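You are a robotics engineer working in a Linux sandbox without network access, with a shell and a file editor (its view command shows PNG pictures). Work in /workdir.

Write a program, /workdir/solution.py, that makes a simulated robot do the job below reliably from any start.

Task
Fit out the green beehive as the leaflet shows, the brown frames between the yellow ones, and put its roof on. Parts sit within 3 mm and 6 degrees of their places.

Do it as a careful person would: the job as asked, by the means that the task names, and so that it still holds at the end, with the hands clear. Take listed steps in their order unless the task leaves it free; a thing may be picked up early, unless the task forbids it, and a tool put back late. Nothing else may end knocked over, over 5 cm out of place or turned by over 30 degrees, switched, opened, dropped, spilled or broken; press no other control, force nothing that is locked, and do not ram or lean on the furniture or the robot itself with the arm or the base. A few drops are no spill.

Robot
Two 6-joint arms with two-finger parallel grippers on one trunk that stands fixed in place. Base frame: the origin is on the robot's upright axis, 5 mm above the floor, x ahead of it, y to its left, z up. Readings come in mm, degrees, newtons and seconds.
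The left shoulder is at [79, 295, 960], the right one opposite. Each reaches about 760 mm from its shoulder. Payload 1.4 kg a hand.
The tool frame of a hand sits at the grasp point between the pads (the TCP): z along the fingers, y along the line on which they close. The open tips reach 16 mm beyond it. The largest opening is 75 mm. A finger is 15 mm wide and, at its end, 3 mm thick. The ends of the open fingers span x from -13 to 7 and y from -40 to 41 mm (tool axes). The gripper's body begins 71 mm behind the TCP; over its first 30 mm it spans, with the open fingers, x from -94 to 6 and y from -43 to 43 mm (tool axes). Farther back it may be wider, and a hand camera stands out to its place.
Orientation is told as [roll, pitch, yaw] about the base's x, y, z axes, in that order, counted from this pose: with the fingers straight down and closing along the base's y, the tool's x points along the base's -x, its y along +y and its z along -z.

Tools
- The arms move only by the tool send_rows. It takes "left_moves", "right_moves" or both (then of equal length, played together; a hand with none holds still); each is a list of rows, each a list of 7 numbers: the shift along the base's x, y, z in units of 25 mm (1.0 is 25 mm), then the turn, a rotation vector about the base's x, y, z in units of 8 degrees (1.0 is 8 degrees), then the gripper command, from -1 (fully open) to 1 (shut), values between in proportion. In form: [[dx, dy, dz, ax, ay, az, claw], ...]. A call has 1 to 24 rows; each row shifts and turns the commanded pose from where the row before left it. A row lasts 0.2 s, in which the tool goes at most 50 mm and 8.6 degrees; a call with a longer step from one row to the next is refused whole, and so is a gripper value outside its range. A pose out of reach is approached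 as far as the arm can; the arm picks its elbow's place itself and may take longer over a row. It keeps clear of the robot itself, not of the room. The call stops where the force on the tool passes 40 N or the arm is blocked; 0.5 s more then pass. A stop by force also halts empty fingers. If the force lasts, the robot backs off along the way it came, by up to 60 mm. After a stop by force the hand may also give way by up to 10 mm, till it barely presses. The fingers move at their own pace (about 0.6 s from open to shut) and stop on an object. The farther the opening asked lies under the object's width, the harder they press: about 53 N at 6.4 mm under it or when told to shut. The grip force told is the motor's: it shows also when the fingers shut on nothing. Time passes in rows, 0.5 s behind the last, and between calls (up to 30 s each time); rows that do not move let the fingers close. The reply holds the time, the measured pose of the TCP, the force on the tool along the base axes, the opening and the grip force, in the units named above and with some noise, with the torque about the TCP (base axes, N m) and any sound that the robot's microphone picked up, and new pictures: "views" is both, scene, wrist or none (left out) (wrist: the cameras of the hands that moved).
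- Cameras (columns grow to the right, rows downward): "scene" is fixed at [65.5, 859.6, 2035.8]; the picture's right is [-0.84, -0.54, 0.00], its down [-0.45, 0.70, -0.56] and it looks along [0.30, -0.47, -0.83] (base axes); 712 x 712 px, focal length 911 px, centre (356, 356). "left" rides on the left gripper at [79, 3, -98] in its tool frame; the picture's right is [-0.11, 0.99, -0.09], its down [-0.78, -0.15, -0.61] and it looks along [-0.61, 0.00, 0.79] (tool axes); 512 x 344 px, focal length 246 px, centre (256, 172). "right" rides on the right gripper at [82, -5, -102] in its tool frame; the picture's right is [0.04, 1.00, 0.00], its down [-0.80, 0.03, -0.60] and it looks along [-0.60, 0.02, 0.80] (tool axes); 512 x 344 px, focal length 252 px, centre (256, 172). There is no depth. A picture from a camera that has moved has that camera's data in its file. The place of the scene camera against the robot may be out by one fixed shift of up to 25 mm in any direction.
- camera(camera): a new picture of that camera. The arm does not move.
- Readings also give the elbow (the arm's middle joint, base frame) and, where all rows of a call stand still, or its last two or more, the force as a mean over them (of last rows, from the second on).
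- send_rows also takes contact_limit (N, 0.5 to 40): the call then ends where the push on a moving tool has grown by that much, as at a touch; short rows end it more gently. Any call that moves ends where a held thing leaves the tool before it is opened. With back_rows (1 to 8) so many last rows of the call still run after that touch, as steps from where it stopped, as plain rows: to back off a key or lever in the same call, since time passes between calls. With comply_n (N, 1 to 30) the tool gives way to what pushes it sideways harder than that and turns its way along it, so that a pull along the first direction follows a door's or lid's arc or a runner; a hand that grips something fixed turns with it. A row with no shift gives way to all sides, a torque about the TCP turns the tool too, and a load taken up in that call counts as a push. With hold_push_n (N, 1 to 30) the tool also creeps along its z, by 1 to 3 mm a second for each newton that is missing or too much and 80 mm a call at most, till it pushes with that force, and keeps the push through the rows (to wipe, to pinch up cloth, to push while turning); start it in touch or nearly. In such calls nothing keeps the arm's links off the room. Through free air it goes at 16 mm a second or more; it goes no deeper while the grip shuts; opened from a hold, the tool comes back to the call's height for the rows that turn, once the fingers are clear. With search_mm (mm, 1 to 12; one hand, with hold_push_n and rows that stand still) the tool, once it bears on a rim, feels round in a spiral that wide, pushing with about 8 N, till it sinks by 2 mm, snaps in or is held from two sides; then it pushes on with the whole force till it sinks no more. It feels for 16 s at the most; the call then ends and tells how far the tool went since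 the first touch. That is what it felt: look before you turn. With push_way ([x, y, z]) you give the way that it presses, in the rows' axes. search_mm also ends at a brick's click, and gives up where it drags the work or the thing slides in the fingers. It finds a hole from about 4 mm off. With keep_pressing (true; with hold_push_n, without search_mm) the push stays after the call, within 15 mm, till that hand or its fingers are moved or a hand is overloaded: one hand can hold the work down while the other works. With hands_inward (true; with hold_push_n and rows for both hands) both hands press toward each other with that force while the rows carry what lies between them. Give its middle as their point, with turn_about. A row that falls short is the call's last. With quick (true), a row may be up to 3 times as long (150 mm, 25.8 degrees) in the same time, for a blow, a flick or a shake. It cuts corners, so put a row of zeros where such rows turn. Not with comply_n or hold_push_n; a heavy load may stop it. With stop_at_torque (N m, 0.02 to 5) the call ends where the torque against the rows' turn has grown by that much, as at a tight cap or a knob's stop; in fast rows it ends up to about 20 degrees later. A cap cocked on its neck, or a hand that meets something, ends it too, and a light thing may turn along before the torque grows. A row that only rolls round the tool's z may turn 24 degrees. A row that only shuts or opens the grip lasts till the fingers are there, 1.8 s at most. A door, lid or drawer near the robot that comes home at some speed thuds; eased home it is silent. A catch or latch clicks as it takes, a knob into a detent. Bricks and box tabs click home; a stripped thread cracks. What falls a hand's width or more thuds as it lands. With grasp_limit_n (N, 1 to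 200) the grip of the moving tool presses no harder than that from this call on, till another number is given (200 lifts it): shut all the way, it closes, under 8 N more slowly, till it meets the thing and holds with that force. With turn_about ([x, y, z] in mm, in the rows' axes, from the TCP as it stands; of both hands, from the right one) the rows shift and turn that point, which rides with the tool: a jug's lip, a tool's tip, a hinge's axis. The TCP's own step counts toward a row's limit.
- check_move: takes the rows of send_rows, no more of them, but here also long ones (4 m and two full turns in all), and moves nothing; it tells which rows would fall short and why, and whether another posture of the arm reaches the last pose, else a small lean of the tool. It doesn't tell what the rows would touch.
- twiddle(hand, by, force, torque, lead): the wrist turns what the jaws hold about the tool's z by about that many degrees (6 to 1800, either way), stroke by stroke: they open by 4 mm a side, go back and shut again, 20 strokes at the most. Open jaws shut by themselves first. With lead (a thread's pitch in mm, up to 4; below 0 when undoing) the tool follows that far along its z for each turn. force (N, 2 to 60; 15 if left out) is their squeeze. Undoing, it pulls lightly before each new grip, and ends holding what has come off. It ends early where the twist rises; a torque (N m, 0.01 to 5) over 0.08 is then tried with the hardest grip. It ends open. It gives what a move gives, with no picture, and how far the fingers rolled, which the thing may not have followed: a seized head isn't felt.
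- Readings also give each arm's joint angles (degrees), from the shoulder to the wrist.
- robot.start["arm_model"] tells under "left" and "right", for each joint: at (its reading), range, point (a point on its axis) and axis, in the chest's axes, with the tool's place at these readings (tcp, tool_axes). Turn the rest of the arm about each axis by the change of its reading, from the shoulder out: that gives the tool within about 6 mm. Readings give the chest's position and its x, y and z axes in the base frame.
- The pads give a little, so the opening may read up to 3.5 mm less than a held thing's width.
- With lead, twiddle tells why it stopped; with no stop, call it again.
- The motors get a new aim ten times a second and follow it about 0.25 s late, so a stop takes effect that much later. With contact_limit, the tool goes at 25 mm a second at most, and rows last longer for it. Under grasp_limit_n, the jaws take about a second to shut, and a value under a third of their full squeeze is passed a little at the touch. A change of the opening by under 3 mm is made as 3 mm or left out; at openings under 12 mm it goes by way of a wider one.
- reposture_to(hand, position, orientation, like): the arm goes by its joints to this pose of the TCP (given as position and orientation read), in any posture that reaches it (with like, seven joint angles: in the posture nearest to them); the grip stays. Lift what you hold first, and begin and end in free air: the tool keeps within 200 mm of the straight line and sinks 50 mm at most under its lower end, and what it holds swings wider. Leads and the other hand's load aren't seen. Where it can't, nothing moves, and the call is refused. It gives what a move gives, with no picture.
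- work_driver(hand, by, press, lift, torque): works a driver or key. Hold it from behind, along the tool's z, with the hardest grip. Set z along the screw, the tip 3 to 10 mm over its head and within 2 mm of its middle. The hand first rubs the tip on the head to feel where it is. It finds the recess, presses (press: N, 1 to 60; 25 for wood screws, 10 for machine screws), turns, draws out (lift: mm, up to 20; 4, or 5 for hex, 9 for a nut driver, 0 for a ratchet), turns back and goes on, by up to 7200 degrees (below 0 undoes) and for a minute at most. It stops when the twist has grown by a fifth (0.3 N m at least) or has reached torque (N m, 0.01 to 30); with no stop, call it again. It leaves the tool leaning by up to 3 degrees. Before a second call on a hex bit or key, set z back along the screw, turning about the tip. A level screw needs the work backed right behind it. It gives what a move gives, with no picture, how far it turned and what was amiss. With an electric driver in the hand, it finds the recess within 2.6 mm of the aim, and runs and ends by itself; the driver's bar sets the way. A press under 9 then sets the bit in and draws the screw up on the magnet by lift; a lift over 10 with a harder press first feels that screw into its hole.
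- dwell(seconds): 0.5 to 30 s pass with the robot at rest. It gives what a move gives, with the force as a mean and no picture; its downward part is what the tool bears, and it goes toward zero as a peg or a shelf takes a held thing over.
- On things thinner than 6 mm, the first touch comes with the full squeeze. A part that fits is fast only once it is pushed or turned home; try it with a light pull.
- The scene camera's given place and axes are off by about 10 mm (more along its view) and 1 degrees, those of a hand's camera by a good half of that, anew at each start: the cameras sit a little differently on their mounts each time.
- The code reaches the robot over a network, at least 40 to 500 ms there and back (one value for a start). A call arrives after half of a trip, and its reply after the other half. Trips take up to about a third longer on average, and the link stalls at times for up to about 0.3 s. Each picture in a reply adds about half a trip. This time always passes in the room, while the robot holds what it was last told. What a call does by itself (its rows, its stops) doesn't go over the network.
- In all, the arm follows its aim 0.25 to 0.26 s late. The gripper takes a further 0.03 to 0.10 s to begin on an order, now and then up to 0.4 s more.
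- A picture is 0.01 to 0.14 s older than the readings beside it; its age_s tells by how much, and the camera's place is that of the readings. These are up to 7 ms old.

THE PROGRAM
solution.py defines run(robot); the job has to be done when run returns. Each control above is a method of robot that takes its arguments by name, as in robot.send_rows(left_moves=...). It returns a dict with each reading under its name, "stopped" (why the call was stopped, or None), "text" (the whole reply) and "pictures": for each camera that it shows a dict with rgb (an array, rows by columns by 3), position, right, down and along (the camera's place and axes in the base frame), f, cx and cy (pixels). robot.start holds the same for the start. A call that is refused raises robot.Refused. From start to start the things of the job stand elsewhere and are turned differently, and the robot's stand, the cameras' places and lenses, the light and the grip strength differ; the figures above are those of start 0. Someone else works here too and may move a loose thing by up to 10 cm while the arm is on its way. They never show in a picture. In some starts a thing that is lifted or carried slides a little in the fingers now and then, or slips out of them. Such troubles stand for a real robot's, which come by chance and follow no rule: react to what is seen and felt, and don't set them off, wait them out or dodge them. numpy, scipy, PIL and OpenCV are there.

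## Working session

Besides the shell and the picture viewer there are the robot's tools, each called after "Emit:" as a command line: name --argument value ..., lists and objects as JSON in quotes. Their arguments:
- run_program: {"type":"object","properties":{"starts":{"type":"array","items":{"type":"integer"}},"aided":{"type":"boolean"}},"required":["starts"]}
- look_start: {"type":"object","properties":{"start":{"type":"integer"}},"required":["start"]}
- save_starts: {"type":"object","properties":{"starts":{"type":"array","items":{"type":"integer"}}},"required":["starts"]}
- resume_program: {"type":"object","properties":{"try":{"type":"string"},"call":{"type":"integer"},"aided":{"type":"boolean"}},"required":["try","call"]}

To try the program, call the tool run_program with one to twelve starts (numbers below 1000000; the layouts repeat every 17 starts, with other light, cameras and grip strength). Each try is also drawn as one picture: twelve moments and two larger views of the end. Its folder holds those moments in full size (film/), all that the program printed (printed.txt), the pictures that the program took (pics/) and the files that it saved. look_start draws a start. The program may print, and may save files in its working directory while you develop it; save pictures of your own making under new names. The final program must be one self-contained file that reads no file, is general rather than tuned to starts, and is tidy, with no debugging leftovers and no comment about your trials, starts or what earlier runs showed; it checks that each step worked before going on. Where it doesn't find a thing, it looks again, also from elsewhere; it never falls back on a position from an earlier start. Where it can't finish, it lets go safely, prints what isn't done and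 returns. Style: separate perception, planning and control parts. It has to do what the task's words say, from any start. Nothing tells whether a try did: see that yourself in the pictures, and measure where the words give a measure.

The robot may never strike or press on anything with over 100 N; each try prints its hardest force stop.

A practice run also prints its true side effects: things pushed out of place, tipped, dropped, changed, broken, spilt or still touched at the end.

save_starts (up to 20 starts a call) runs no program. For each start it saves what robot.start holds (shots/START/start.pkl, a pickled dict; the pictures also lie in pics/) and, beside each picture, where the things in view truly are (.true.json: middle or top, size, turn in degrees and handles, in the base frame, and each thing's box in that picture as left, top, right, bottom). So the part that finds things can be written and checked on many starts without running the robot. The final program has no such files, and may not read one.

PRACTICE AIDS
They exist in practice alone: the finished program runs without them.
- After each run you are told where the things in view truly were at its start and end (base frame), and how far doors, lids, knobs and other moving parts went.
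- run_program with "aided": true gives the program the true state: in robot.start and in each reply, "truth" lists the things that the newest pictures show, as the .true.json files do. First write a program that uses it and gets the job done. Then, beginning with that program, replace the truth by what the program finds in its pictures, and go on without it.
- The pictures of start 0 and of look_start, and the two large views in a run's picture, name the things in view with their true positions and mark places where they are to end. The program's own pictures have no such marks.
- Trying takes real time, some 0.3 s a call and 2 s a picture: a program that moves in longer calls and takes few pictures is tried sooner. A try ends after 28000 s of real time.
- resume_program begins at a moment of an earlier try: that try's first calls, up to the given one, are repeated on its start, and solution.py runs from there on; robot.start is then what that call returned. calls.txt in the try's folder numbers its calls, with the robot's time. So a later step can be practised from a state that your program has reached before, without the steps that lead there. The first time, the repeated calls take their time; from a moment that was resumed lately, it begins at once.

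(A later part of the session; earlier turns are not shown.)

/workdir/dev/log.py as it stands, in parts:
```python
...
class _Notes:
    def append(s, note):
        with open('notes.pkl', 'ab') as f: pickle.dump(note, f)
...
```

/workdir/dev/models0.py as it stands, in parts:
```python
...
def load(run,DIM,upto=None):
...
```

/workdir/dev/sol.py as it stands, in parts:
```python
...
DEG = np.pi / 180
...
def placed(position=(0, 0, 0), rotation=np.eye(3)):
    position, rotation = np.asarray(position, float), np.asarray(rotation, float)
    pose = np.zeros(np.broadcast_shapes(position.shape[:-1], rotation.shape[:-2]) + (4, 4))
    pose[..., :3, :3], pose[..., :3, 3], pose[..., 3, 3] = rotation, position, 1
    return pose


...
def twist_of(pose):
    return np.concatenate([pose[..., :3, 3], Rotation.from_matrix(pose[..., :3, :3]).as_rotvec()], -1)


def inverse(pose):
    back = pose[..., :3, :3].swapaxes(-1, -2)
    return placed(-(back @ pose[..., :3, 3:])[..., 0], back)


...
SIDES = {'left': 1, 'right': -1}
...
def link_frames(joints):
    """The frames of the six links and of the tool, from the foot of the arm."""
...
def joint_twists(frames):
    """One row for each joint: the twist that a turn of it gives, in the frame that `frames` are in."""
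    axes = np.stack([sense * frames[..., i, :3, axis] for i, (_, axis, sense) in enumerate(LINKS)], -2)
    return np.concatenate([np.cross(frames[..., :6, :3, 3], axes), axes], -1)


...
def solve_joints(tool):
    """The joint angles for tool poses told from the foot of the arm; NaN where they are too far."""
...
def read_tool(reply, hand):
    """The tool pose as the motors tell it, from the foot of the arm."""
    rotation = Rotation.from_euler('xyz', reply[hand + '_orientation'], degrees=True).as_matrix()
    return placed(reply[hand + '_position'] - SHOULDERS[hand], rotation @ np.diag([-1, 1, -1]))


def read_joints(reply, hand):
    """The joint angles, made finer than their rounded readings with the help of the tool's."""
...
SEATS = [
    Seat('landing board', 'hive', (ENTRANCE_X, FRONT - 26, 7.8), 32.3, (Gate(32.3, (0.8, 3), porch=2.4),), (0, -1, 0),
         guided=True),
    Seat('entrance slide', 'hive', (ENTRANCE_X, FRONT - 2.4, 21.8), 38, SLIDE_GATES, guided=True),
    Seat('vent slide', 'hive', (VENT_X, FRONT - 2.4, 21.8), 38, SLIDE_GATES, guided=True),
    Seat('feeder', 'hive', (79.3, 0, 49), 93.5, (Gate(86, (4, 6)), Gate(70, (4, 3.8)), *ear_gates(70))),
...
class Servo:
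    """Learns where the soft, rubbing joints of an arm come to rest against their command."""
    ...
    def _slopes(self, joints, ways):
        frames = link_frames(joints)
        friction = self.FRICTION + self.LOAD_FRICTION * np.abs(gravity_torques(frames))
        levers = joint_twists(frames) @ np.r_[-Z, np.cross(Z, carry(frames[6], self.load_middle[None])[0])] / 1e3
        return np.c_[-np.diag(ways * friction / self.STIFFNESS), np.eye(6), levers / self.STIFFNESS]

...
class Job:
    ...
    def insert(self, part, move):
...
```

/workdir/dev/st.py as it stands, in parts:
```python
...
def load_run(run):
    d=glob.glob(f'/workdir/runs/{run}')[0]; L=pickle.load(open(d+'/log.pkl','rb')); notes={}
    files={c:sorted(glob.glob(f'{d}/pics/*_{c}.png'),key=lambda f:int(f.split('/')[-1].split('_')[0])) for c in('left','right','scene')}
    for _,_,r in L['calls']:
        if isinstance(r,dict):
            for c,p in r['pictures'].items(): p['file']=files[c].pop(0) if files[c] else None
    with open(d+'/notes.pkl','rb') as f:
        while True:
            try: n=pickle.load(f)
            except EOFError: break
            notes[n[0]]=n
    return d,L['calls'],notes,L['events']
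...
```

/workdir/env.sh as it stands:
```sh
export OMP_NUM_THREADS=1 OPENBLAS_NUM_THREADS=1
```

```bash
cd /workdir && . ./env.sh; awk '($1>826 && $1<=967) || ($1>1249 && $1<1320)' runs/015_start52/trace.txt | cut -c1-150; cat tmp/tz.py; cat tmp/jc.py
```

```text
837    before grasp [0.8 -0.5 0.1 -0.2 -0.2 0.4] gap 67.2 crown:0.87/263
840    lifted [1.8 -0.1 -0.4 -0.4 -0.1 0.4] gap 45.1 crown:0.85/243
847 lookout [-15.  32.  71.  42. -34. -85.]
855     hover 7.8 aim [0. 0.] [-0.1 2.1 17.7] [-0.1 0.4 -0.0] max 18.7 hive:0.59/92 exclu:0.14/34 crown:0.76/246 brood:0.07/44 brood:0.22/48
859     lined [-0.2 -0. ] [-0.2 -0.1 13.6] [-1.4 0.1 0.1] max 15.3 
863     stroke [-1.7 6.2 8.3] [0.1 0.1 0.2] max 8.6 hive:0.60/92 crown:0.75/253
866     hover 7.8 aim [0.2 0. ] [0.8 1.6 14.5] [-0.1 -0.0 -0.1] max 14.6 hive:0.61/98 exclu:0.14/26 crown:0.76/252 brood:0.02/29 brood:0.21/32
875     lined [ 0.4 -1.6] [0.4 -1.7 13.0] [-2.1 0.5 0.5] max 16.2 
879     stroke [-0.8 1.3 8.4] [-1.6 1.0 0.5] max 12.1 hive:0.61/95 crown:0.72/250
882     hover 7.8 aim [0.2 0.3] [0.6 1.4 10.3] [-0.4 -0.1 0.2] max 11.0 hive:0.62/96 crown:0.71/252
887     lined [-0.3  0.4] [-0.2 0.2 15.0] [-0.9 0.2 0.1] max 16.5 
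891     stroke [-3.8 5.1 9.9] [0.2 1.0 0.2] max 12.2 hive:0.62/90 crown:0.75/254
894     hover 7.8 aim [0.6 0.2] [0.2 1.1 14.2] [-0.1 -0.1 0.1] max 14.5 hive:0.61/98 exclu:0.13/26 crown:0.76/252 brood:0.03/28 brood:0.22/32
895     lined [0.2 0.6] [0.3 0.5 13.6] [-0.3 0.0 0.1] max 14.0 
899     stroke [1.0 1.8 6.8] [0.2 -0.0 0.1] max 7.1 hive:0.87/102 crown:0.80/211
902     hover 7.8 aim [ 2.1 -0.2] [0.0 1.6 18.7] [0.3 0.3 0.0] max 19.6 hive:0.61/92 exclu:0.12/36 crown:0.76/248 brood:0.03/44 brood:0.24/48
911     lined [0.8 1.5] [0.9 1.3 18.2] [0.2 0.1 0.0] max 18.6 
915     stroke [-2.7 5.3 8.8] [1.1 0.9 0.2] max 11.9 hive:0.60/87 crown:0.73/250
918     hover 7.8 aim [ 2.1 -0.2] [0.9 1.0 17.9] [0.2 0.1 0.0] max 18.3 hive:0.63/90 exclu:0.15/33 crown:0.76/249 brood:0.02/41 brood:0.25/43
927     lined [-0.3  1.8] [-0.2 1.6 17.5] [-0.2 -0.1 -0.1] max 17.9 
931     stroke [-3.5 7.0 8.3] [1.1 0.6 -0.1] max 10.7 hive:0.60/88 crown:0.73/252
934     hover 7.8 aim [ 2.1 -0.2] [2.1 -0.8 11.0] [-0.4 -0.3 0.1] max 12.2 hive:0.61/102 crown:0.71/253
937     lined [ 1.7 -0. ] [1.8 -0.2 16.3] [-0.1 -0.2 0.0] max 16.8 
941     stroke [-0.5 3.8 8.1] [0.8 0.4 -0.1] max 9.8 hive:0.70/76 crown:0.74/237
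944     hover 7.8 aim [-2.6 -0.1] [-1.5 1.9 15.3] [0.0 -0.2 -0.1] max 15.7 hive:0.64/93 exclu:0.15/30 crown:0.76/254 brood:0.04/33 brood:0.26/33
953     lined [-4.1  1.2] [-4.0 1.0 17.4] [-0.7 0.1 0.2] max 18.5 
957     stroke [-5.9 4.9 8.8] [0.3 0.6 0.3] max 10.3 hive:0.61/88 crown:0.74/254
960     hover 7.8 aim [-2.2 -0.2] [0.1 -1.7 9.3] [-0.7 -0.5 -0.1] max 11.2 hive:0.63/98 crown:0.72/254
962     lined [-1.9 -0.3] [-1.8 -0.5 15.9] [-0.6 -0.1 -0.1] max 16.7 
966     stroke [-4.8 2.2 7.0] [0.2 0.8 0.0] max 8.8 hive:0.85/64 crown:0.78/200
967 SETBACK the crown board does not go in
967 MOVE ('crown board', 'r47 w46 [-0.1 1.4 21.2]', 2.0, 'seat') cpu 175 sim 1411 wall 1925
1263    before grasp [0.5 0.6 0.1 0.2 0.1 -1.1] gap 62.6 feed :0.73/69
1266    lifted [0.5 0.1 0.1 0.4 -1.8 -0.3] gap 40.1 feed :0.81/49
1272 lookout [ -23.   45.   61.   32.  -38. -106.]
1280     hover 8.7 aim [0. 0.] [1.5 -1.4 12.3] [-0.1 -0.2 -0.3] max 12.4 hive:0.83/224 feed :0.64/50
1289     lined [ 1.1 -1.6] [0.9 -1.3 11.9] [0.5 0.1 0.1] max 12.1 
1293     stroke [1.0 -0.2 6.8] [0.9 0.1 0.1] max 7.2 hive:0.86/172 feed :0.67/33
1296     hover 8.7 aim [0. 0.] [1.2 -0.3 7.7] [-0.4 -0.1 0.2] max 7.9 hive:0.80/178 feed :0.66/33
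1305     lined [ 0.3 -0.9] [0.1 -0.5 12.3] [-0.1 0.5 -0.1] max 12.5 
1309     stroke [0.6 -0.4 5.8] [-0.1 0.4 -0.1] max 6.0 hive:0.86/174 feed :0.67/32
1312     home [0.9 -0.6 5.7] [0.7 0.7 -0.3] max 6.2 hive:0.81/204 feed :0.63/32
1315     home [0.8 -0.4 5.1] [0.5 0.6 0.1] max 5.5 hive:0.82/204 feed :0.68/33
1318     home [0.7 -0.4 4.1] [0.8 0.6 0.1] max 4.6 hive:0.81/203 feed :0.69/31
1319 SETBACK the feed bung does not go home
1319 MOVE ('feed bung', 'r38 w41 [0.6 -0.7 19.1]', 5.2, 'seat') cpu 224 sim 1830 wall 2595
import sys; sys.path.insert(0,'/workdir/dev')
from st import *
run=sys.argv[1].replace('_','_start'); d,calls,notes,ev=load_run(run); last={}
for i in range(int(sys.argv[2]),min(len(calls),int(sys.argv[3])+1)):
    r=calls[i][2]
    for t in (r.get('truth') or []) if isinstance(r,dict) else []:
        if any(k in t['name'] for k in sys.argv[4:]):
            v=(t['centre'],t['yaw'],t['foot_top_z'])
            if last.get(t['name'])!=v: print(i,t['name'],*v)
            last[t['name']]=v
import sys; sys.path.insert(0,'/workdir/dev')
from st import *
run=sys.argv[1].replace('_','_start'); d,calls,notes,ev=load_run(run); a,b=map(int,sys.argv[2:4])
cmd={h:read_tool(calls[0][2],h) for h in SIDES}; q={h:read_joints(calls[0][2],h) for h in SIDES}
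for i,(n,kw,r) in enumerate(calls):
    if n=='reposture_to' and isinstance(r,dict): cmd[kw['hand']]=read_tool({kw['hand']+'_position':kw['position'],kw['hand']+'_orientation':kw['orientation']},kw['hand'])
    if n=='send_rows':
        h=[k for k in kw if 'moves' in k][0].split('_')[0]
        for row in np.array(kw[h+'_moves']): cmd[h]=placed(cmd[h][:3,3]+25*row[:3],Rotation.from_rotvec(row[3:6]*8*DEG).as_matrix()@cmd[h][:3,:3])
        q1=read_joints(r,h)
        if a<=i<=b: print(i,h[0],len(kw[h+'_moves']),'dq',(q1-q[h])/DEG,'q-c',(q1-solve_joints(cmd[h]))/DEG,r[h+'_force'],r[h+'_finger_gap']); last=q1
        q[h]=q1
print((last/DEG).round())
```

```bash
cd /workdir && . ./env.sh; python tmp/jc.py 015_52 847 900; python tmp/tz.py 015_52 847 1320 crown bung 'hive box' | cut -c1-100 | awk '$1<905 || $1>1270'; python tmp/jc.py 015_52 1276 1318
```

```text
848 l 5 dq [-0.07  0.05  0.01 -0.05  0.02 -0.02] q-c [-0.16  0.12 -0.09  0.1   0.01 -0.11] [0.4, 0.0, -0.2] 4.2
849 l 18 dq [-33.44  17.1  -15.53 -20.25 -18.34 -46.2 ] q-c [-0.28 -0.9   0.97  0.2   0.5   0.56] [-3.0, -1.7, -1.9] 4.2
850 l 17 dq [-27.01  14.92 -13.86 -16.38 -15.5  -39.2 ] q-c [ 0.15 -0.64  0.53  0.33  0.35  0.31] [-3.0, 0.8, -1.4] 4.2
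853 r 5 dq [-0.   -1.13  4.32 -3.42 -0.17 -0.41] q-c [-0.52  2.25 -1.47  2.6   1.46  0.32] [3.2, 1.5, 0.4] 45.1
856 r 2 dq [-0.11  0.66 -0.12  1.02  0.89 -0.28] q-c [-0.07  0.25 -0.74  1.24  0.13  0.35] [-3.3, -1.7, -0.8] 45.1
857 r 2 dq [-0.15 -0.07 -1.79 -0.21 -0.11  0.08] q-c [-0.11  2.33 -0.91  2.1   1.39  0.06] [2.1, 0.3, -3.0] 45.1
858 r 2 dq [ 0.04  0.   -0.32  1.57 -0.27 -0.1 ] q-c [ 0.07  2.14 -1.79  1.78  1.02 -0.12] [4.6, 4.0, -0.7] 45.1
859 r 2 dq [-0.1   1.01 -0.38  0.12  0.17  0.  ] q-c [-0.06  0.03 -0.32  1.51  0.54 -0.02] [-4.9, -3.4, -2.3] 45.1
860 r 4 dq [-0.03 -0.38  1.88 -2.58 -0.2   0.4 ] q-c [-0.    1.89 -1.59  2.28  0.22  0.38] [2.4, 1.5, 1.1] 45.1
861 r 4 dq [ 0.04  0.26  0.42 -1.11 -0.5   0.5 ] q-c [ 0.07 -0.62 -1.37  1.64 -0.04  0.48] [-0.3, -0.2, 1.8] 45.1
864 r 5 dq [ 0.4  -1.53  0.98  0.89 -0.29 -0.5 ] q-c [-0.42  2.37 -1.11  1.02  1.18  0.4 ] [2.0, 1.4, -1.1] 45.1
867 r 2 dq [-0.16 -0.16 -0.58  1.5   0.91 -0.3 ] q-c [-0.13  2.03 -1.2   1.91  0.16  0.31] [2.7, 1.8, -1.3] 45.1
868 r 2 dq [-0.13  0.65 -0.92 -0.49 -0.32  0.1 ] q-c [-0.09  0.03 -0.2   2.19  1.17  0.08] [-6.4, -4.1, -2.7] 45.1
869 r 2 dq [-0.03 -0.07  0.02  1.09  0.22  0.1 ] q-c [ 0.    2.2  -1.09  1.64  0.58  0.08] [2.3, 2.5, -1.5] 45.1
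870 r 2 dq [ 0.04  0.62 -0.23 -0.19 -0.32 -0.11] q-c [ 0.08  0.22 -1.    2.59  0.95  0.44] [-3.1, -2.6, -1.7] 45.1
871 r 2 dq [-0.11 -0.13 -0.79 -0.02  0.79  0.1 ] q-c [-0.07  2.46 -1.65  2.61  0.37  0.08] [3.8, 2.4, -1.3] 45.1
872 r 2 dq [-0.04  0.11 -0.19  0.1  -0.58 -0.17] q-c [-0.01  2.42 -1.38  2.5   0.98  0.43] [-0.9, -1.0, -1.9] 45.1
873 r 2 dq [ 0.02 -0.12 -0.01  1.31  0.82 -0.2 ] q-c [ 0.05  2.15 -1.23  1.82  0.3   0.28] [2.3, 1.0, -1.1] 45.1
874 r 2 dq [-0.08  0.18  0.02 -1.38 -0.53  0.4 ] q-c [-0.05 -0.21 -0.91  1.71  1.17 -0.13] [0.4, 0.2, -1.8] 45.1
875 r 2 dq [-0.16 -0.1   0.27  0.75  1.   -0.21] q-c [-0.12  2.25 -0.98  1.31  0.56  0.51] [-1.0, 0.5, -1.5] 45.1
876 r 4 dq [-0.13  0.    1.04 -1.65  0.1   0.1 ] q-c [-0.09  0.92 -2.18  3.05  0.49  0.08] [0.5, 0.3, 0.1] 45.1
877 r 4 dq [ 0.01  0.02  0.39 -0.43  0.01 -0.09] q-c [ 0.04  1.03 -1.99  3.02  0.41 -0.11] [-1.1, 1.0, 1.3] 45.1
880 r 4 dq [ 0.69 -0.75  1.26 -1.02 -1.7   0.61] q-c [-0.47  2.41 -0.42  1.67  1.53 -0.03] [1.1, 1.0, -3.0] 45.1
883 r 2 dq [-0.19 -0.04 -1.28  1.18  1.   -0.34] q-c [-0.17  2.42 -0.4   1.23  0.5   0.56] [-0.7, -0.4, -2.1] 45.1
884 r 2 dq [-0.09 -0.21  0.23  0.55 -0.51 -0.07] q-c [-0.06  1.95 -0.52  1.1   1.31  0.52] [2.0, 1.7, -0.8] 45.1
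885 r 2 dq [ 0.05  0.57 -0.7  -0.38 -0.11 -0.2 ] q-c [0.07 0.02 0.04 2.06 1.15 0.33] [-6.1, -3.3, -2.6] 45.1
886 r 2 dq [-0.01  0.06  0.02  0.77  0.09  0.09] q-c [ 0.02  2.31 -0.83  1.19  0.52  0.08] [3.3, 1.5, -0.9] 45.1
887 r 2 dq [ 0.    0.03 -0.25 -0.21 -0.08  0.02] q-c [ 0.03  2.22 -0.97  2.28  1.23  0.01] [4.5, 3.7, -1.2] 45.1
888 r 4 dq [ 0.03  0.04  1.57 -2.45  0.01  0.07] q-c [ 0.05  0.94 -2.05  2.59  0.43  0.06] [1.4, 0.8, 0.3] 45.1
889 r 4 dq [ 0.01 -0.05  0.27 -0.75 -0.1   0.08] q-c [ 0.04  2.44 -1.97  2.36  0.4   0.07] [0.7, 1.0, -0.8] 45.1
892 r 4 dq [ 0.36 -0.72  0.03  1.53 -0.6   0.21] q-c [-0.3   2.4  -1.17  0.92  1.28  0.16] [1.6, 1.3, -1.5] 45.1
895 r 2 dq [-0.15  0.05 -0.06  0.19  0.19 -0.18] q-c [-0.13  2.32 -0.85  0.82  0.61  0.43] [2.0, -0.1, -2.0] 45.1
896 r 4 dq [-0.07  0.02  1.88 -2.84 -0.3   0.1 ] q-c [-0.05  0.94 -1.47  2.03  0.19  0.08] [-0.8, -0.9, 0.5] 45.1
897 r 4 dq [-0.06 -0.56  0.96  0.04  0.    0.19] q-c [-0.03  1.94 -0.73  0.06  0.55  0.17] [2.3, 1.2, -2.6] 45.1
900 r 4 dq [-0.01  0.04 -2.78  2.54  0.14 -0.21] q-c [-0.01  2.57 -1.05  1.54  0.59  0.44] [-1.1, 0.2, -2.5] 45.1
[ 32.  54.  47.  41. -31. -31.]
847 hive box [587.0, -37.0, 813.0] -102.0 [739.0, 887.0]
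847 crown board [606.0, -40.0, 920.0] -102.0 [906.0, 934.0]
847 feed bung [351.0, -11.0, 752.0] -99.0 [739.0, 764.0]
853 crown board [605.0, -41.0, 909.0] -103.0 [894.0, 924.0]
856 crown board [601.0, -41.0, 902.0] -102.0 [886.0, 917.0]
857 crown board [607.0, -37.0, 913.0] -102.0 [896.0, 929.0]
858 crown board [603.0, -40.0, 912.0] -102.0 [897.0, 928.0]
859 crown board [603.0, -40.0, 905.0] -102.0 [890.0, 921.0]
860 crown board [606.0, -39.0, 901.0] -102.0 [887.0, 916.0]
861 crown board [609.0, -40.0, 900.0] -102.0 [887.0, 914.0]
864 crown board [604.0, -42.0, 906.0] -103.0 [893.0, 920.0]
867 crown board [600.0, -41.0, 908.0] -102.0 [893.0, 923.0]
868 crown board [604.0, -39.0, 910.0] -102.0 [895.0, 925.0]
869 crown board [600.0, -41.0, 907.0] -102.0 [891.0, 922.0]
870 crown board [602.0, -41.0, 903.0] -102.0 [888.0, 919.0]
871 crown board [603.0, -39.0, 908.0] -102.0 [892.0, 923.0]
872 crown board [604.0, -40.0, 909.0] -102.0 [894.0, 924.0]
873 crown board [600.0, -41.0, 906.0] -102.0 [890.0, 922.0]
874 crown board [605.0, -40.0, 909.0] -102.0 [894.0, 924.0]
875 crown board [601.0, -40.0, 905.0] -102.0 [888.0, 921.0]
876 crown board [604.0, -40.0, 902.0] -102.0 [885.0, 919.0]
877 crown board [604.0, -40.0, 900.0] -102.0 [883.0, 917.0]
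880 crown board [604.0, -41.0, 902.0] -102.0 [888.0, 916.0]
883 crown board [603.0, -38.0, 908.0] -102.0 [892.0, 924.0]
884 crown board [601.0, -41.0, 908.0] -102.0 [893.0, 922.0]
885 crown board [604.0, -39.0, 908.0] -102.0 [893.0, 924.0]
886 crown board [602.0, -41.0, 905.0] -102.0 [890.0, 920.0]
887 crown board [603.0, -40.0, 906.0] -102.0 [891.0, 921.0]
888 crown board [606.0, -38.0, 902.0] -102.0 [887.0, 917.0]
889 crown board [608.0, -38.0, 902.0] -102.0 [886.0, 917.0]
892 crown board [603.0, -41.0, 906.0] -102.0 [892.0, 920.0]
893 crown board [604.0, -41.0, 906.0] -102.0 [892.0, 920.0]
895 crown board [603.0, -41.0, 906.0] -102.0 [891.0, 920.0]
896 crown board [606.0, -39.0, 900.0] -102.0 [885.0, 915.0]
897 crown board [604.0, -41.0, 899.0] -102.0 [885.0, 913.0]
900 crown board [604.0, -41.0, 911.0] -102.0 [896.0, 925.0]
1271 feed bung [621.0, -128.0, 917.0] -20.0 [904.0, 931.0]
1278 feed bung [615.0, -129.0, 902.0] -21.0 [888.0, 916.0]
1279 feed bung [614.0, -129.0, 902.0] -21.0 [888.0, 916.0]
1281 feed bung [617.0, -127.0, 903.0] -20.0 [889.0, 917.0]
1282 feed bung [615.0, -129.0, 900.0] -21.0 [886.0, 914.0]
1283 feed bung [615.0, -127.0, 904.0] -20.0 [890.0, 918.0]
1284 feed bung [617.0, -129.0, 903.0] -20.0 [889.0, 917.0]
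1285 feed bung [615.0, -129.0, 899.0] -20.0 [885.0, 912.0]
1286 crown board [603.0, -42.0, 892.0] -103.0 [878.0, 905.0]
1286 feed bung [615.0, -128.0, 902.0] -21.0 [888.0, 916.0]
1287 feed bung [615.0, -128.0, 902.0] -20.0 [888.0, 916.0]
1289 feed bung [615.0, -129.0, 902.0] -20.0 [888.0, 916.0]
1290 crown board [603.0, -41.0, 892.0] -103.0 [878.0, 905.0]
1290 feed bung [615.0, -129.0, 897.0] -20.0 [883.0, 911.0]
1291 feed bung [615.0, -128.0, 896.0] -20.0 [882.0, 910.0]
1294 crown board [602.0, -41.0, 893.0] -103.0 [878.0, 908.0]
1294 feed bung [615.0, -128.0, 898.0] -20.0 [885.0, 912.0]
1297 crown board [602.0, -41.0, 894.0] -103.0 [878.0, 909.0]
1297 feed bung [615.0, -128.0, 900.0] -20.0 [886.0, 913.0]
1298 crown board [603.0, -41.0, 896.0] -102.0 [878.0, 913.0]
1298 feed bung [616.0, -128.0, 903.0] -20.0 [889.0, 917.0]
1301 crown board [603.0, -40.0, 896.0] -102.0 [878.0, 913.0]
1301 feed bung [616.0, -127.0, 903.0] -20.0 [889.0, 917.0]
1303 crown board [603.0, -40.0, 895.0] -102.0 [878.0, 911.0]
1303 feed bung [615.0, -127.0, 902.0] -21.0 [888.0, 915.0]
1304 crown board [603.0, -40.0, 895.0] -102.0 [878.0, 913.0]
1304 feed bung [615.0, -127.0, 903.0] -21.0 [889.0, 917.0]
1305 crown board [603.0, -40.0, 895.0] -103.0 [878.0, 912.0]
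1305 feed bung [615.0, -128.0, 902.0] -21.0 [888.0, 916.0]
1306 crown board [603.0, -41.0, 892.0] -103.0 [878.0, 905.0]
1306 feed bung [615.0, -128.0, 897.0] -21.0 [883.0, 911.0]
1307 feed bung [616.0, -127.0, 896.0] -21.0 [882.0, 910.0]
1310 crown board [604.0, -40.0, 892.0] -102.0 [878.0, 905.0]
1310 feed bung [617.0, -127.0, 895.0] -20.0 [881.0, 910.0]
1313 feed bung [618.0, -127.0, 895.0] -20.0 [880.0, 909.0]
1316 crown board [605.0, -40.0, 892.0] -102.0 [878.0, 905.0]
1316 feed bung [618.0, -126.0, 894.0] -20.0 [879.0, 908.0]
1319 crown board [602.0, -41.0, 902.0] -103.0 [878.0, 926.0]
1319 feed bung [615.0, -127.0, 911.0] -20.0 [897.0, 926.0]
1320 feed bung [615.0, -128.0, 911.0] -20.0 [897.0, 926.0]
1278 r 5 dq [ -0.34  -6.92  17.09 -12.66   1.31  -0.7 ] q-c [ 0.28  0.97  0.22  0.34 -0.6   0.16] [5.3, 0.9, 0.3] 40.1
1281 r 2 dq [ 0.01  0.16 -0.09 -0.57  0.49  0.41] q-c [ 0.05 -0.76  0.54  0.67 -0.26 -0.16] [-1.5, -0.5, -0.5] 40.1
1282 r 2 dq [-0.01 -0.11  0.73 -0.27 -0.49 -0.4 ] q-c [0.04 0.41 0.37 0.02 0.57 0.21] [2.4, -0.1, -0.4] 40.1
1283 r 2 dq [ 0.01 -0.42 -0.06  0.06  0.7   0.39] q-c [ 0.05  1.23  0.61 -0.42 -0.09 -0.18] [2.3, 1.0, -0.3] 40.1
1284 r 2 dq [ 0.04  0.11  0.11 -0.3  -0.87 -0.2 ] q-c [ 0.08 -0.89  0.74 -0.75  0.38  0.35] [-0.6, -0.3, 1.0] 40.1
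1285 r 2 dq [-0.07 -0.08  0.95 -0.45  0.47  0.39] q-c [-0.03  0.45  0.57 -0.05 -0.54 -0.27] [-1.2, 0.3, -0.7] 40.1
1286 r 2 dq [ 0.   -0.33 -0.11  0.04 -0.1  -0.7 ] q-c [ 0.05  1.31  0.79 -0.44  0.08  0.09] [0.8, -0.3, -0.4] 40.1
1287 r 2 dq [ 0.02  0.09 -0.01  0.04  0.01  0.42] q-c [ 0.06 -0.87  0.82 -0.4   0.13 -0.11] [-0.9, 0.0, -0.4] 40.1
1288 r 2 dq [ 0.03 -0.05  0.09 -0.02  0.01 -0.31] q-c [ 0.07 -0.91  0.98 -0.46  0.11  0.27] [0.1, -0.3, -0.7] 40.1
1289 r 2 dq [ 0.    0.07 -0.08  0.03  0.01  0.4 ] q-c [ 0.04 -0.87  0.9  -0.41  0.11 -0.15] [-3.0, -0.3, -0.1] 40.1
1290 r 4 dq [ 0.05  0.04  0.94 -0.97 -0.03 -0.07] q-c [ 0.09 -1.5   0.56 -0.6   0.07 -0.06] [-0.9, 0.5, 1.0] 40.1
1291 r 4 dq [-0.05  0.    0.43 -0.6   0.02 -0.  ] q-c [-0.01 -1.76  0.06 -0.22  0.13  0.  ] [0.6, -0.4, 3.6] 40.1
1294 r 4 dq [-0.06  1.08 -2.92  2.7   0.2  -0.09] q-c [-0.02 -0.77  1.48 -1.3  -0.51  0.59] [-2.1, -0.5, -0.6] 40.1
1297 r 2 dq [ 0.01 -0.07 -0.49  0.49 -0.02 -0.13] q-c [ 0.05  1.99  0.03  0.07 -0.71  0.6 ] [4.1, 0.9, -0.4] 40.1
1298 r 2 dq [ 0.01 -0.28  0.11 -0.25  0.03 -0.01] q-c [ 0.05  1.52  0.59  0.88 -0.75  0.58] [1.5, -0.6, -1.8] 40.1
1299 r 2 dq [ 0.01 -0.02  0.02 -0.01 -0.   -0.  ] q-c [ 0.05  1.59  0.42  1.05 -0.83  0.66] [2.5, 0.1, -1.2] 40.1
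1300 r 2 dq [0. 0. 0. 0. 0. 0.] q-c [ 0.04  1.61  0.46  1.16 -0.92  0.75] [0.0, 0.3, -1.2] 40.1
1301 r 2 dq [-0.    0.05 -0.09  0.04  0.12 -0.18] q-c [ 0.04  1.72  0.42  1.3  -0.88  0.64] [-0.2, 0.6, -1.6] 40.1
1302 r 2 dq [-0.   -0.07  0.08 -0.04 -0.05 -0.09] q-c [0.04 1.53 0.46 0.99 0.16 0.49] [1.7, 0.1, -1.4] 40.1
1303 r 2 dq [ 0.03  0.12  0.22 -0.2   0.02  0.  ] q-c [ 0.07 -0.66  0.61  0.86  0.12  0.01] [-0.2, 0.1, -1.1] 40.1
1304 r 2 dq [ 0.13 -0.55  0.69 -0.58 -0.09 -0.01] q-c [ 0.17  1.2   1.12  0.48  0.01 -0.  ] [2.9, 0.8, -1.1] 40.1
1305 r 2 dq [-0.07  0.1   0.06  0.06  0.08  0.01] q-c [-0.03 -0.66  0.56 -0.5   0.2   0.02] [1.6, 0.9, -0.2] 40.1
1306 r 4 dq [-0.01  0.21  0.95 -0.95 -0.09  0.01] q-c [ 0.04 -1.35  0.62 -0.61  0.01  0.02] [-0.4, -0.2, 1.1] 40.1
1307 r 4 dq [-0.06 -0.07  0.48 -0.63  0.03  0.  ] q-c [-0.02 -1.68  0.15 -0.28  0.15  0.01] [2.0, 0.8, 6.3] 40.1
1310 r 4 dq [ 0.28 -0.52  1.49 -1.91 -0.12  0.18] q-c [-0.37 -1.44 -0.25  0.25  0.99 -0.42] [-0.2, -0.8, 6.2] 40.1
1313 r 24 dq [-0.01  0.46 -0.85  0.73  0.13  0.31] q-c [-0.37 -1.7   0.88 -0.52  1.01 -0.39] [-3.7, -1.1, 1.4] 40.1
1316 r 24 dq [ 0.08 -0.27  0.84 -0.83 -0.23 -0.02] q-c [-0.31 -2.02  1.36 -0.92  0.83 -0.38] [-4.9, -1.8, 1.0] 40.1
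[15. 48. 58. 36. 12. 16.]
```

```bash
cd /workdir && . ./env.sh; cat > tmp/ns.py <<'E'
import sys; sys.path.insert(0,'/workdir/dev')
from st import *
import collections
S=collections.defaultdict(list); H=collections.defaultdict(list)
for d in sorted(glob.glob('/workdir/runs/'+sys.argv[1].replace('_','_start'))):
    ev=pickle.load(open(d+'/log.pkl','rb'))['events']; c=collections.Counter(); h=collections.Counter()
    for e in ev:
        if e[1]=='stroke': c[e[2]]+=1
        if e[1]=='home': h[e[2]]+=1
    for k in c: S[k].append(f'{c[k]-len(SEATS[k].gates)}/{h[k]-1}')
for k in sorted(S): print(f'{SEATS[k].part:15}',' '.join(f'{x:>5}' for x in S[k]))
E
python tmp/ns.py '015_*'
python - <<'E'
import sys; sys.path.insert(0,'/workdir/dev')
from st import *
np.set_printoptions(precision=2,suppress=True,linewidth=170,formatter={'float':lambda x:f'{x:5.2f}'})
ev=pickle.load(open('/workdir/runs/015_start52/log.pkl','rb'))['events']
for e in ev:
    if e[1]=='nudge' and (850<e[0]<890 or 1280<e[0]<1290): print(e[0],e[4]/DEG,e[6]/DEG,(e[5]>0).astype(int),round(e[7],1))
E
```

```text
landing board     0/1   0/0   0/1   1/1   0/0   0/1   0/0   0/1  12/7   0/1
entrance slide    0/0   0/0   0/0   0/1   0/0   0/1   0/0   0/0   0/0   0/0
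vent slide        0/0   0/1   0/0   0/1   0/0   0/0   0/0   0/0   0/0   0/1
feeder            1/0   6/2   2/1   1/0   0/0  13/0   0/0   2/0   4/0   1/0
float             1/3   0/0   0/0   0/0   0/0   0/2   0/1   0/0   0/0   1/0
excluder          0/0   0/0   0/0   0/0   1/0   0/0   0/0   1/0
brood frame       0/0   0/0   1/0  12/0   0/0   0/0   3/2   0/2
brood frame       0/0   0/0   0/0   0/0   4/0   0/0   1/0   6/0
honey frame       0/0   0/0   4/1   0/0   4/3   4/1   0/0   0/0
honey frame       0/0   0/0   0/0   0/0   3/0   0/0   1/0
crown board      37/1   0/0   1/1   1/0   5/0   0/1  26/1
feed bung         6/9   0/0   1/0   0/0   0/0   1/1   0/0
cell plug         2/7   0/0   3/3   1/3   1/0  6/11  20/4
roof              0/2  11/2   2/0   3/4 71/-1 12/19
856 [ 0.00  0.08  0.09  0.44  0.40 -0.25] [-0.11  0.66 -0.12  1.02  0.89 -0.28] [0 0 0 0 0 0] 4.5
857 [ 0.00 -0.27 -0.26 -0.16 -0.36  0.00] [-0.15 -0.07 -1.79 -0.21 -0.11  0.08] [0 0 0 0 0 0] 4.8
858 [ 0.00 -0.03  0.91  0.49 -0.28  0.00] [ 0.04  0.00 -0.32  1.57 -0.27 -0.10] [0 1 0 0 0 0] 7.7
859 [ 0.00  0.53  0.00  0.00  0.00  0.00] [-0.10  1.01 -0.38  0.12  0.17  0.00] [0 1 0 0 0 0] 3.1
867 [ 0.00 -0.18  0.02  0.38  0.43 -0.24] [-0.16 -0.16 -0.58  1.50  0.91 -0.30] [0 0 0 0 0 0] 3.5
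868 [ 0.00  0.31 -0.08 -0.59 -0.35  0.00] [-0.13  0.65 -0.92 -0.49 -0.32  0.10] [0 0 0 0 0 0] 4.9
869 [ 0.00 -0.11  0.52  0.08  0.00  0.00] [-0.03 -0.07  0.02  1.09  0.22  0.10] [0 0 0 0 0 0] 3.2
870 [ 0.00  0.03  0.16 -0.67 -0.17 -0.19] [ 0.04  0.62 -0.23 -0.19 -0.32 -0.11] [0 0 1 0 0 0] 4.2
871 [ 0.00 -0.44  0.30 -0.48  0.09  0.00] [-0.11 -0.13 -0.79 -0.02  0.79  0.10] [0 0 0 1 0 0] 2.2
872 [ 0.00 -0.23  0.65 -0.07 -0.46 -0.23] [-0.04  0.11 -0.19  0.10 -0.58 -0.17] [0 1 0 1 0 0] 4.6
873 [ 0.00 -0.26  0.63  0.01  0.21 -0.10] [ 0.02 -0.12 -0.01  1.31  0.82 -0.20] [0 0 1 0 0 0] 3.8
874 [ 0.00  0.04  0.28 -1.00 -0.57  0.10] [-0.08  0.18  0.02 -1.38 -0.53  0.40] [0 0 1 0 0 0] 6.9
875 [ 0.00 -0.16  0.54  0.16  0.09 -0.35] [-0.16 -0.10  0.27  0.75  1.00 -0.21] [0 0 1 0 0 0] 4.5
883 [ 0.00 -0.44 -0.27  0.68  0.21 -0.52] [-0.19 -0.04 -1.28  1.18  1.00 -0.34] [0 0 0 0 0 0] 3.0
884 [ 0.00 -0.01  0.16  0.20 -0.65 -0.21] [-0.09 -0.21  0.23  0.55 -0.51 -0.07] [0 1 0 0 0 0] 5.1
885 [ 0.00  0.26 -0.12 -0.30 -0.17 -0.15] [ 0.05  0.57 -0.70 -0.38 -0.11 -0.20] [0 0 0 0 0 0] 3.2
886 [ 0.00 -0.07  0.25  0.27  0.00  0.00] [-0.01  0.06  0.02  0.77  0.09  0.09] [0 0 0 0 0 0] 2.6
887 [ 0.00 -0.16  0.10 -0.36 -0.14  0.00] [ 0.00  0.03 -0.25 -0.21 -0.08  0.02] [0 0 1 0 0 0] 2.6
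1281 [ 0.00  0.21 -0.41 -0.25  0.27  0.20] [ 0.01  0.16 -0.09 -0.57  0.49  0.41] [0 0 0 0 0 0] 4.4
1282 [ 0.00  0.00  0.00  0.00 -0.25 -0.22] [-0.01 -0.11  0.73 -0.27 -0.49 -0.40] [0 0 1 0 0 0] 1.5
1283 [ 0.00 -0.09 -0.46  0.09  0.19  0.19] [ 0.01 -0.42 -0.06  0.06  0.70  0.39] [0 0 0 0 0 0] 2.4
1284 [ 0.00  0.28 -0.37  0.02 -0.46 -0.16] [ 0.04  0.11  0.11 -0.30 -0.87 -0.20] [0 0 1 0 0 0] 4.5
1285 [ 0.00  0.00  0.00  0.00  0.42  0.28] [-0.07 -0.08  0.95 -0.45  0.47  0.39] [0 0 0 0 0 0] 2.9
1286 [ 0.00 -0.05 -0.69  0.11  0.00 -0.40] [ 0.00 -0.33 -0.11  0.04 -0.10 -0.70] [0 0 0 0 0 0] 3.7
1287 [ 0.00  0.23 -0.58  0.07  0.00  0.15] [ 0.02  0.09 -0.01  0.04  0.01  0.42] [0 0 1 0 0 0] 4.0
1288 [ 0.00  0.26 -0.59  0.05  0.00 -0.19] [ 0.03 -0.05  0.09 -0.02  0.01 -0.31] [0 0 1 0 0 0] 3.6
1289 [ 0.00  0.29 -0.64  0.02  0.00  0.17] [ 0.00  0.07 -0.08  0.03  0.01  0.40] [0 1 1 0 0 0] 4.8
```

```bash
cd /workdir && . ./env.sh; cat > tmp/sd.py <<'E'
import sys; sys.path.insert(0,'/workdir/dev')
from st import *
def table(d):
    calls=pickle.load(open(d+'/log.pkl','rb'))['calls']
    cmd={h:read_tool(calls[0][2],h) for h in SIDES}; q={h:read_joints(calls[0][2],h) for h in SIDES}; out=[]
    for i,(n,kw,r) in enumerate(calls):
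        if n=='reposture_to' and isinstance(r,dict): cmd[kw['hand']]=read_tool({kw['hand']+'_position':kw['position'],kw['hand']+'_orientation':kw['orientation']},kw['hand']); q[kw['hand']]=read_joints(r,kw['hand'])
        if n=='send_rows' and isinstance(r,dict):
            h=[k for k in kw if 'moves' in k][0].split('_')[0]; path=[cmd[h]]
            for row in np.array(kw[h+'_moves']): cmd[h]=placed(cmd[h][:3,3]+25*row[:3],Rotation.from_rotvec(row[3:6]*8*DEG).as_matrix()@cmd[h][:3,:3]); path.append(cmd[h])
            for g in SIDES:
                q1=read_joints(r,g); F=link_frames(q1); f=np.array(r[g+'_force']); m=np.array(r[g+'_torque'])*1e3+np.cross(F[6,:3,3],f)
                tau=joint_twists(F)@np.r_[f,m]/1e3
                out.append(dict(i=i,h=g,moved=g==h,q0=q[g],q=q1,c=solve_joints(cmd[g]),path=solve_joints(np.array(path)) if g==h else None,tau=tau,gap=r[g+'_finger_gap'],grip=r[g+'_grip_force'],t=r['time'],stop=bool(r['stopped'] or any('out of reach' in k for k in r)),f=f,T=cmd[g]))
                q[g]=q1
    return out
if __name__=='__main__':
    D={d.split('runs/')[1]:table(d) for d in sorted(glob.glob('/workdir/runs/01[45]_*'))}
    pickle.dump(D,open('/workdir/tmp/servo.pkl','wb')); print(sum(map(len,D.values())))
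E
python tmp/sd.py; python - <<'E'
import sys; sys.path.insert(0,'/workdir/dev')
from st import *
np.set_printoptions(linewidth=170,formatter={'float':lambda x:f'{x:5.2f}'})
D=pickle.load(open('/workdir/tmp/servo.pkl','rb'))
for e in D['015_start52']:
    if e['h']=='right' and (846<e['i']<876 or 1272<e['i']<1290):
        d=e['q']-e['c']-e['tau']/Servo.STIFFNESS
        print(e['i'],int(e['moved']),(e['q']-e['c'])[1:4]/DEG,e['tau']/Servo.STIFFNESS/DEG,d/DEG,(link_frames(e['c']+d*(1,1,1,0,0,0))[3,:3,3]-link_frames(e['c'])[3,:3,3]))
print(pickle.load(open('/workdir/runs/015_start52/log.pkl','rb'))['calls'][857][2]['text'])
E
```

```text
25010
848 0 [ 0.59 -1.35  1.95] [-0.35  0.14  0.18  1.15 -0.58  0.33] [-0.05  0.45 -1.53  0.80  2.04  0.25] [ 0.81  0.00  2.97]
849 0 [ 0.58 -1.35  1.96] [-0.17  0.65  0.47  1.73  0.15  0.17] [-0.24 -0.06 -1.82  0.24  1.30  0.41] [ 0.13 -2.30  8.47]
850 0 [ 0.59 -1.35  1.95] [-0.35  0.60  0.55  2.76 -0.45  0.32] [-0.05 -0.00 -1.90 -0.80  1.91  0.26] [-0.60 -0.87  8.31]
853 1 [ 2.25 -1.47  2.60] [ 0.01 -0.22 -0.54 -4.05  0.46 -0.28] [-0.53  2.47 -0.93  6.65  1.00  0.60] [ 8.42  0.04 -15.94]
856 1 [ 0.25 -0.74  1.24] [-0.01  0.43  0.71  4.75 -0.13  0.71] [-0.07 -0.19 -1.45 -3.51  0.26 -0.36] [-0.43 -0.95  7.89]
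857 1 [ 2.33 -0.91  2.10] [-0.25  1.20  0.53 -0.31  0.70 -0.10] [ 0.14  1.13 -1.44  2.41  0.69  0.16] [ 1.88  2.58 -2.83]
858 1 [ 2.14 -1.79  1.78] [ 0.72  0.14 -0.62 -6.67  2.61 -1.17] [-0.65  2.00 -1.18  8.45 -1.60  1.05] [ 7.74 -1.72 -11.07]
859 1 [ 0.03 -0.32  1.51] [-0.42  1.11  1.38  8.33 -0.94  0.96] [ 0.35 -1.09 -1.69 -6.82  1.48 -0.98] [-4.95  0.47 16.31]
860 1 [ 1.89 -1.59  2.28] [ 0.10 -0.49 -0.62 -3.56 -0.69  0.11] [-0.10  2.38 -0.97  5.84  0.91  0.27] [ 6.04  2.66 -15.20]
861 1 [-0.62 -1.37  1.64] [-0.02 -0.67 -0.35 -0.19 -0.93  0.61] [ 0.09  0.05 -1.02  1.83  0.88 -0.13] [-0.31  0.67  4.07]
864 1 [ 2.37 -1.11  1.02] [ 0.18  0.37 -0.06 -2.24  1.09 -0.42] [-0.60  2.00 -1.04  3.27  0.09  0.82] [ 7.60 -1.24 -11.57]
867 1 [ 2.03 -1.20  1.91] [ 0.16  0.46 -0.09 -2.89  0.85 -0.54] [-0.29  1.57 -1.11  4.79 -0.69  0.85] [ 5.10  0.28 -7.80]
868 1 [ 0.03 -0.20  2.19] [-0.38  1.32  1.73 10.61 -0.76  1.32] [ 0.29 -1.29 -1.93 -8.42  1.93 -1.24] [-5.28 -0.41 18.90]
869 1 [ 2.20 -1.09  1.64] [ 0.52  0.57 -0.02 -2.64  1.98 -0.77] [-0.52  1.64 -1.07  4.28 -1.40  0.84] [ 6.27 -1.30 -8.54]
870 1 [ 0.22 -1.00  2.59] [-0.40  0.86  1.02  6.04 -0.67  1.02] [ 0.48 -0.63 -2.02 -3.45  1.62 -0.58] [-4.24  2.18 14.03]
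871 1 [ 2.46 -1.65  2.61] [ 0.20  0.44 -0.25 -4.34  1.36 -0.87] [-0.28  2.03 -1.40  6.95 -0.99  0.95] [ 6.09  1.01 -10.31]
872 1 [ 2.42 -1.38  2.50] [-0.24  0.84  0.68  2.84 -0.06  0.23] [ 0.23  1.58 -2.06 -0.35  1.05  0.20] [ 2.47  3.76 -3.75]
873 1 [ 2.15 -1.23  1.82] [-0.08  0.38 -0.05 -2.29  0.25 -0.49] [ 0.13  1.77 -1.18  4.11  0.06  0.78] [ 3.69  3.55 -9.19]
874 1 [-0.21 -0.91  1.71] [-0.00  0.75  0.42  0.76  0.69 -0.13] [-0.05 -0.97 -1.34  0.95  0.48 -0.00] [-2.58 -2.06 13.78]
875 1 [ 2.25 -0.98  1.31] [ 0.37  0.63  0.46  1.61  0.95 -0.03] [-0.49  1.61 -1.44 -0.30 -0.39  0.53] [ 5.95 -1.27 -6.74]
1273 0 [ 0.10 -1.01  0.94] [-0.11  0.67  0.82  5.31 -0.33 -0.46] [ 0.39 -0.56 -1.82 -4.37 -0.23  0.10] [-4.13  2.35 12.44]
1274 0 [ 0.10 -1.01  0.94] [ 0.37  0.31  0.51  3.94  0.66 -0.42] [-0.09 -0.20 -1.52 -3.00 -1.22  0.05] [-1.62 -1.20  8.23]
1275 0 [ 0.10 -1.01  0.94] [-0.09  0.29  0.51  3.99 -0.34 -0.22] [ 0.37 -0.18 -1.52 -3.05 -0.22 -0.14] [-2.55  2.58  8.06]
1278 1 [ 0.97  0.22  0.34] [-0.29 -0.24 -0.87 -6.53 -1.04  0.52] [ 0.57  1.22  1.09  6.88  0.44 -0.36] [ 2.43  5.49 -14.35]
1281 1 [-0.76  0.54  0.67] [-0.02  0.26  0.38  2.33 -0.21  0.01] [ 0.07 -1.02  0.16 -1.66 -0.05 -0.17] [-3.14 -0.21  7.35]
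1282 1 [ 0.41  0.37  0.02] [-0.31  0.11 -0.24 -2.43 -0.83  0.49] [ 0.34  0.30  0.60  2.44  1.40 -0.28] [ 0.15  2.94 -5.03]
1283 1 [ 1.23  0.61 -0.42] [ 0.13  0.03 -0.33 -3.05  0.09  0.26] [-0.07  1.21  0.94  2.62 -0.19 -0.44] [ 3.86  0.41 -13.56]
1284 1 [-0.89  0.74 -0.75] [-0.03 -0.38 -0.16  0.18 -0.03  0.22] [ 0.11 -0.51  0.90 -0.93  0.41  0.13] [-1.74  0.46  0.09]
1285 1 [ 0.45  0.57 -0.05] [ 0.23  0.30  0.34  1.66  0.27 -0.27] [-0.26  0.15  0.24 -1.72 -0.80  0.00] [ 0.97 -1.99 -2.18]
1286 1 [ 1.31  0.79 -0.44] [-0.19  0.14 -0.00 -0.60 -0.50  0.34] [ 0.24  1.17  0.79  0.17  0.58 -0.25] [ 3.09  2.83 -12.64]
1287 1 [-0.87  0.82 -0.40] [ 0.10  0.21  0.26  1.49  0.29 -0.26] [-0.04 -1.08  0.56 -1.89 -0.16  0.15] [-3.08 -1.11  5.99]
1288 1 [-0.91  0.98 -0.46] [-0.12  0.26  0.16  0.28 -0.28  0.18] [ 0.19 -1.17  0.82 -0.75  0.39  0.10] [-3.84  0.60  5.57]
1289 1 [-0.87  0.90 -0.41] [ 0.24  0.11  0.48  3.59  0.67 -0.34] [-0.20 -0.99  0.42 -4.00 -0.55  0.19] [-2.48 -2.32  5.91]
time: 1301.8
left_position: [573.6, 102.0, 994.8]
left_orientation: [39.3, -30.2, -122.7]
left_force: [-2.3, 0.8, -0.4]
left_torque: [0.02, 0.06, -0.01]
left_finger_gap: 4.2
left_grip_force: 0.2
left_joint angles: [15.1, 31.9, 0.0, 71.0, 41.1, 55.8, -85.1]
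left_elbow: [214.0, 257.9, 1184.0]
right_position: [604.5, -38.4, 927.3]
right_orientation: [-0.9, -47.1, -10.2]
right_force: [2.1, 0.3, -3.0]
right_torque: [0.01, 0.01, 0.03]
right_finger_gap: 45.1
right_grip_force: 57.1
right_joint angles: [31.7, 55.1, 0.0, 44.1, 42.5, 120.0, 31.6]
right_elbow: [260.7, -176.0, 1111.1]
right joints allow a turn about the tool's z of: [80.0, -50.0]
chest position: [-0.0, 0.0, 959.9]
chest axes: [[1.0, 0.0, 0.0], [0.0, 1.0, 0.0], [0.0, 0.0, 1.0]]
```

```bash
cd /workdir && . ./env.sh; cat > tmp/s1.py <<'E'
import sys; sys.path.insert(0,'/workdir/dev')
from st import *
np.set_printoptions(linewidth=170,formatter={'float':lambda x:f'{x:5.2f}'})
D=pickle.load(open('/workdir/tmp/servo.pkl','rb')); S=Servo()
for e in D[sys.argv[1]]:
    if e['h']==sys.argv[2] and e['moved'] and e['grip']<5:
        dq=e['q']-e['q0']; w=np.sign(e['path'][-1]-e['path'][max(0,len(e['path'])-6)])
        if (np.abs(dq[1:4])>2*DEG).all() and (w==np.sign(dq))[1:4].all() and np.abs(e['path'][-1]-e['path'][-2]).max()<1e-5:
            r=e['q']-e['c']-S._slopes(e['q'],w)[:,:6].sum(1); r[np.abs(dq)<1.5*DEG]=0
            a,b=link_frames(e['c']+r)[6],link_frames(e['c'])[6]
            print(f"{e['i']:4}",(e['q']/DEG).round().astype(int)[:4],w.astype(int)[1:4],r/DEG,a[:3,3]-b[:3,3],twist_of(a@inverse(b))[3:]/DEG)
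E
python tmp/s1.py 015_start52 right | awk 'NR%2' | head -50
```

```text
  22 [-38  10  90  78] [ 1 -1 -1] [-0.19  0.10  0.12  0.03  0.00  0.42] [-1.20 -0.66 -0.88] [ 0.13  0.19  0.23]
  31 [14 38 53 69] [ 1 -1 -1] [ 0.08 -0.23  0.85 -0.57 -0.14  0.02] [-0.48  0.13 -2.12] [-0.14  0.02  0.05]
  93 [69 36 74 53] [ 1 -1  1] [-0.04 -0.06  0.49 -0.04 -0.08 -0.10] [-0.16 -2.01 -2.01] [-0.35  0.07 -0.14]
 128 [  2  -2 134  25] [-1 -1  1] [ 0.01  0.07  0.41 -0.41 -0.20  0.02] [-0.62 -0.32 -2.40] [-0.19  0.05 -0.06]
 200 [73 58 59 56] [1 1 1] [ 0.07  0.31  0.17 -0.13  0.00 -0.25] [-0.86 -0.79 -3.41] [-0.20  0.08 -0.14]
 245 [ -2   6 104  55] [ 1  1 -1] [ 0.04  0.25  0.20 -0.07 -0.20 -0.05] [-0.66 -0.29 -2.52] [-0.18  0.41 -0.05]
 289 [-45   0 100  78] [1 1 1] [ 0.23  0.11  0.22 -0.14 -0.10 -0.16] [ 0.40  0.68 -1.31] [ 0.06  0.21  0.07]
 423 [45 49 76  7] [-1  1  1] [ 0.00  0.29 -0.02 -0.15  0.00  0.00] [ 0.08  0.07 -2.33] [-0.08  0.08  0.00]
 474 [23 44 64 42] [-1 -1  1] [ 0.00  0.74 -0.45  0.27  0.00  0.00] [ 0.30  0.13 -4.50] [-0.22  0.51  0.00]
 592 [37 49 63 20] [-1 -1  1] [ 0.00  0.82 -0.83  0.70  0.00  0.00] [ 0.39  0.29 -4.36] [-0.42  0.55  0.00]
 709 [33 43 71 20] [-1 -1  1] [ 0.00  0.49 -0.69  0.57  0.00  0.00] [ 0.58  0.39 -1.48] [-0.20  0.30  0.00]
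 756 [-45   0 100  78] [ 1 -1  1] [ 0.15  0.43 -0.23  0.36  0.14 -0.17] [ 0.62  1.03 -0.52] [ 0.50  0.28 -0.02]
 807 [-4 21 97 63] [-1  1  1] [ 0.19  0.41 -0.32  0.83  0.14 -0.06] [-2.08  1.67 -0.33] [ 0.21  0.91  0.13]
 812 [-12  29 117  39] [ 1  1 -1] [ 0.00  0.43 -0.57  0.66  0.00  0.00] [ 0.03 -0.01  0.10] [ 0.10  0.50  0.00]
1247 [32 54 39 52] [-1 -1  1] [ 0.00 -0.57  1.32 -0.74  0.00  0.00] [-0.74 -0.47 -1.14] [-0.01  0.01 -0.00]
1587 [ 7 60 31 79] [ 1 -1  1] [ 0.13  0.35  0.41  0.06 -0.08 -0.11] [-1.42  0.83 -5.51] [-0.17  0.86  0.02]
1592 [30 34 57 54] [-1  1 -1] [ 0.11 -0.65  1.56 -0.89  0.16 -0.02] [-2.06  0.54 -2.38] [ 0.11  0.09  0.19]
1621 [ 9 25 80 41] [ 1 -1 -1] [ 0.09 -0.02  0.29 -0.43  0.04 -0.05] [ 0.07  0.91 -0.75] [ 0.07 -0.11  0.08]
1650 [45 39 60 64] [ 1 -1 -1] [ 0.02  0.41 -0.78  0.23  0.16  0.09] [ 1.01  1.82  0.32] [ 0.17  0.02  0.14]
1806 [-45   0 100  78] [-1  1  1] [ 0.29 -0.24  0.27 -0.10 -0.23 -0.19] [-0.10  0.99 -0.18] [-0.22  0.11  0.10]
1827 [ 43  17 142 -22] [ 1  1 -1] [ 0.22 -0.29  0.50 -0.22 -0.33  0.15] [-1.76 -1.17  0.14] [-0.28 -0.20  0.09]
1895 [-45   0 100  78] [-1  1  1] [ 0.03 -0.15  0.17 -0.23 -0.13  0.02] [-0.08 -0.31 -0.24] [-0.24 -0.05  0.05]
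1930 [52 67 49  4] [ 1 -1 -1] [ 0.15 -0.47  0.71 -0.58 -0.27 -0.02] [-0.86  0.52  2.14] [ 0.19 -0.31 -0.10]
```

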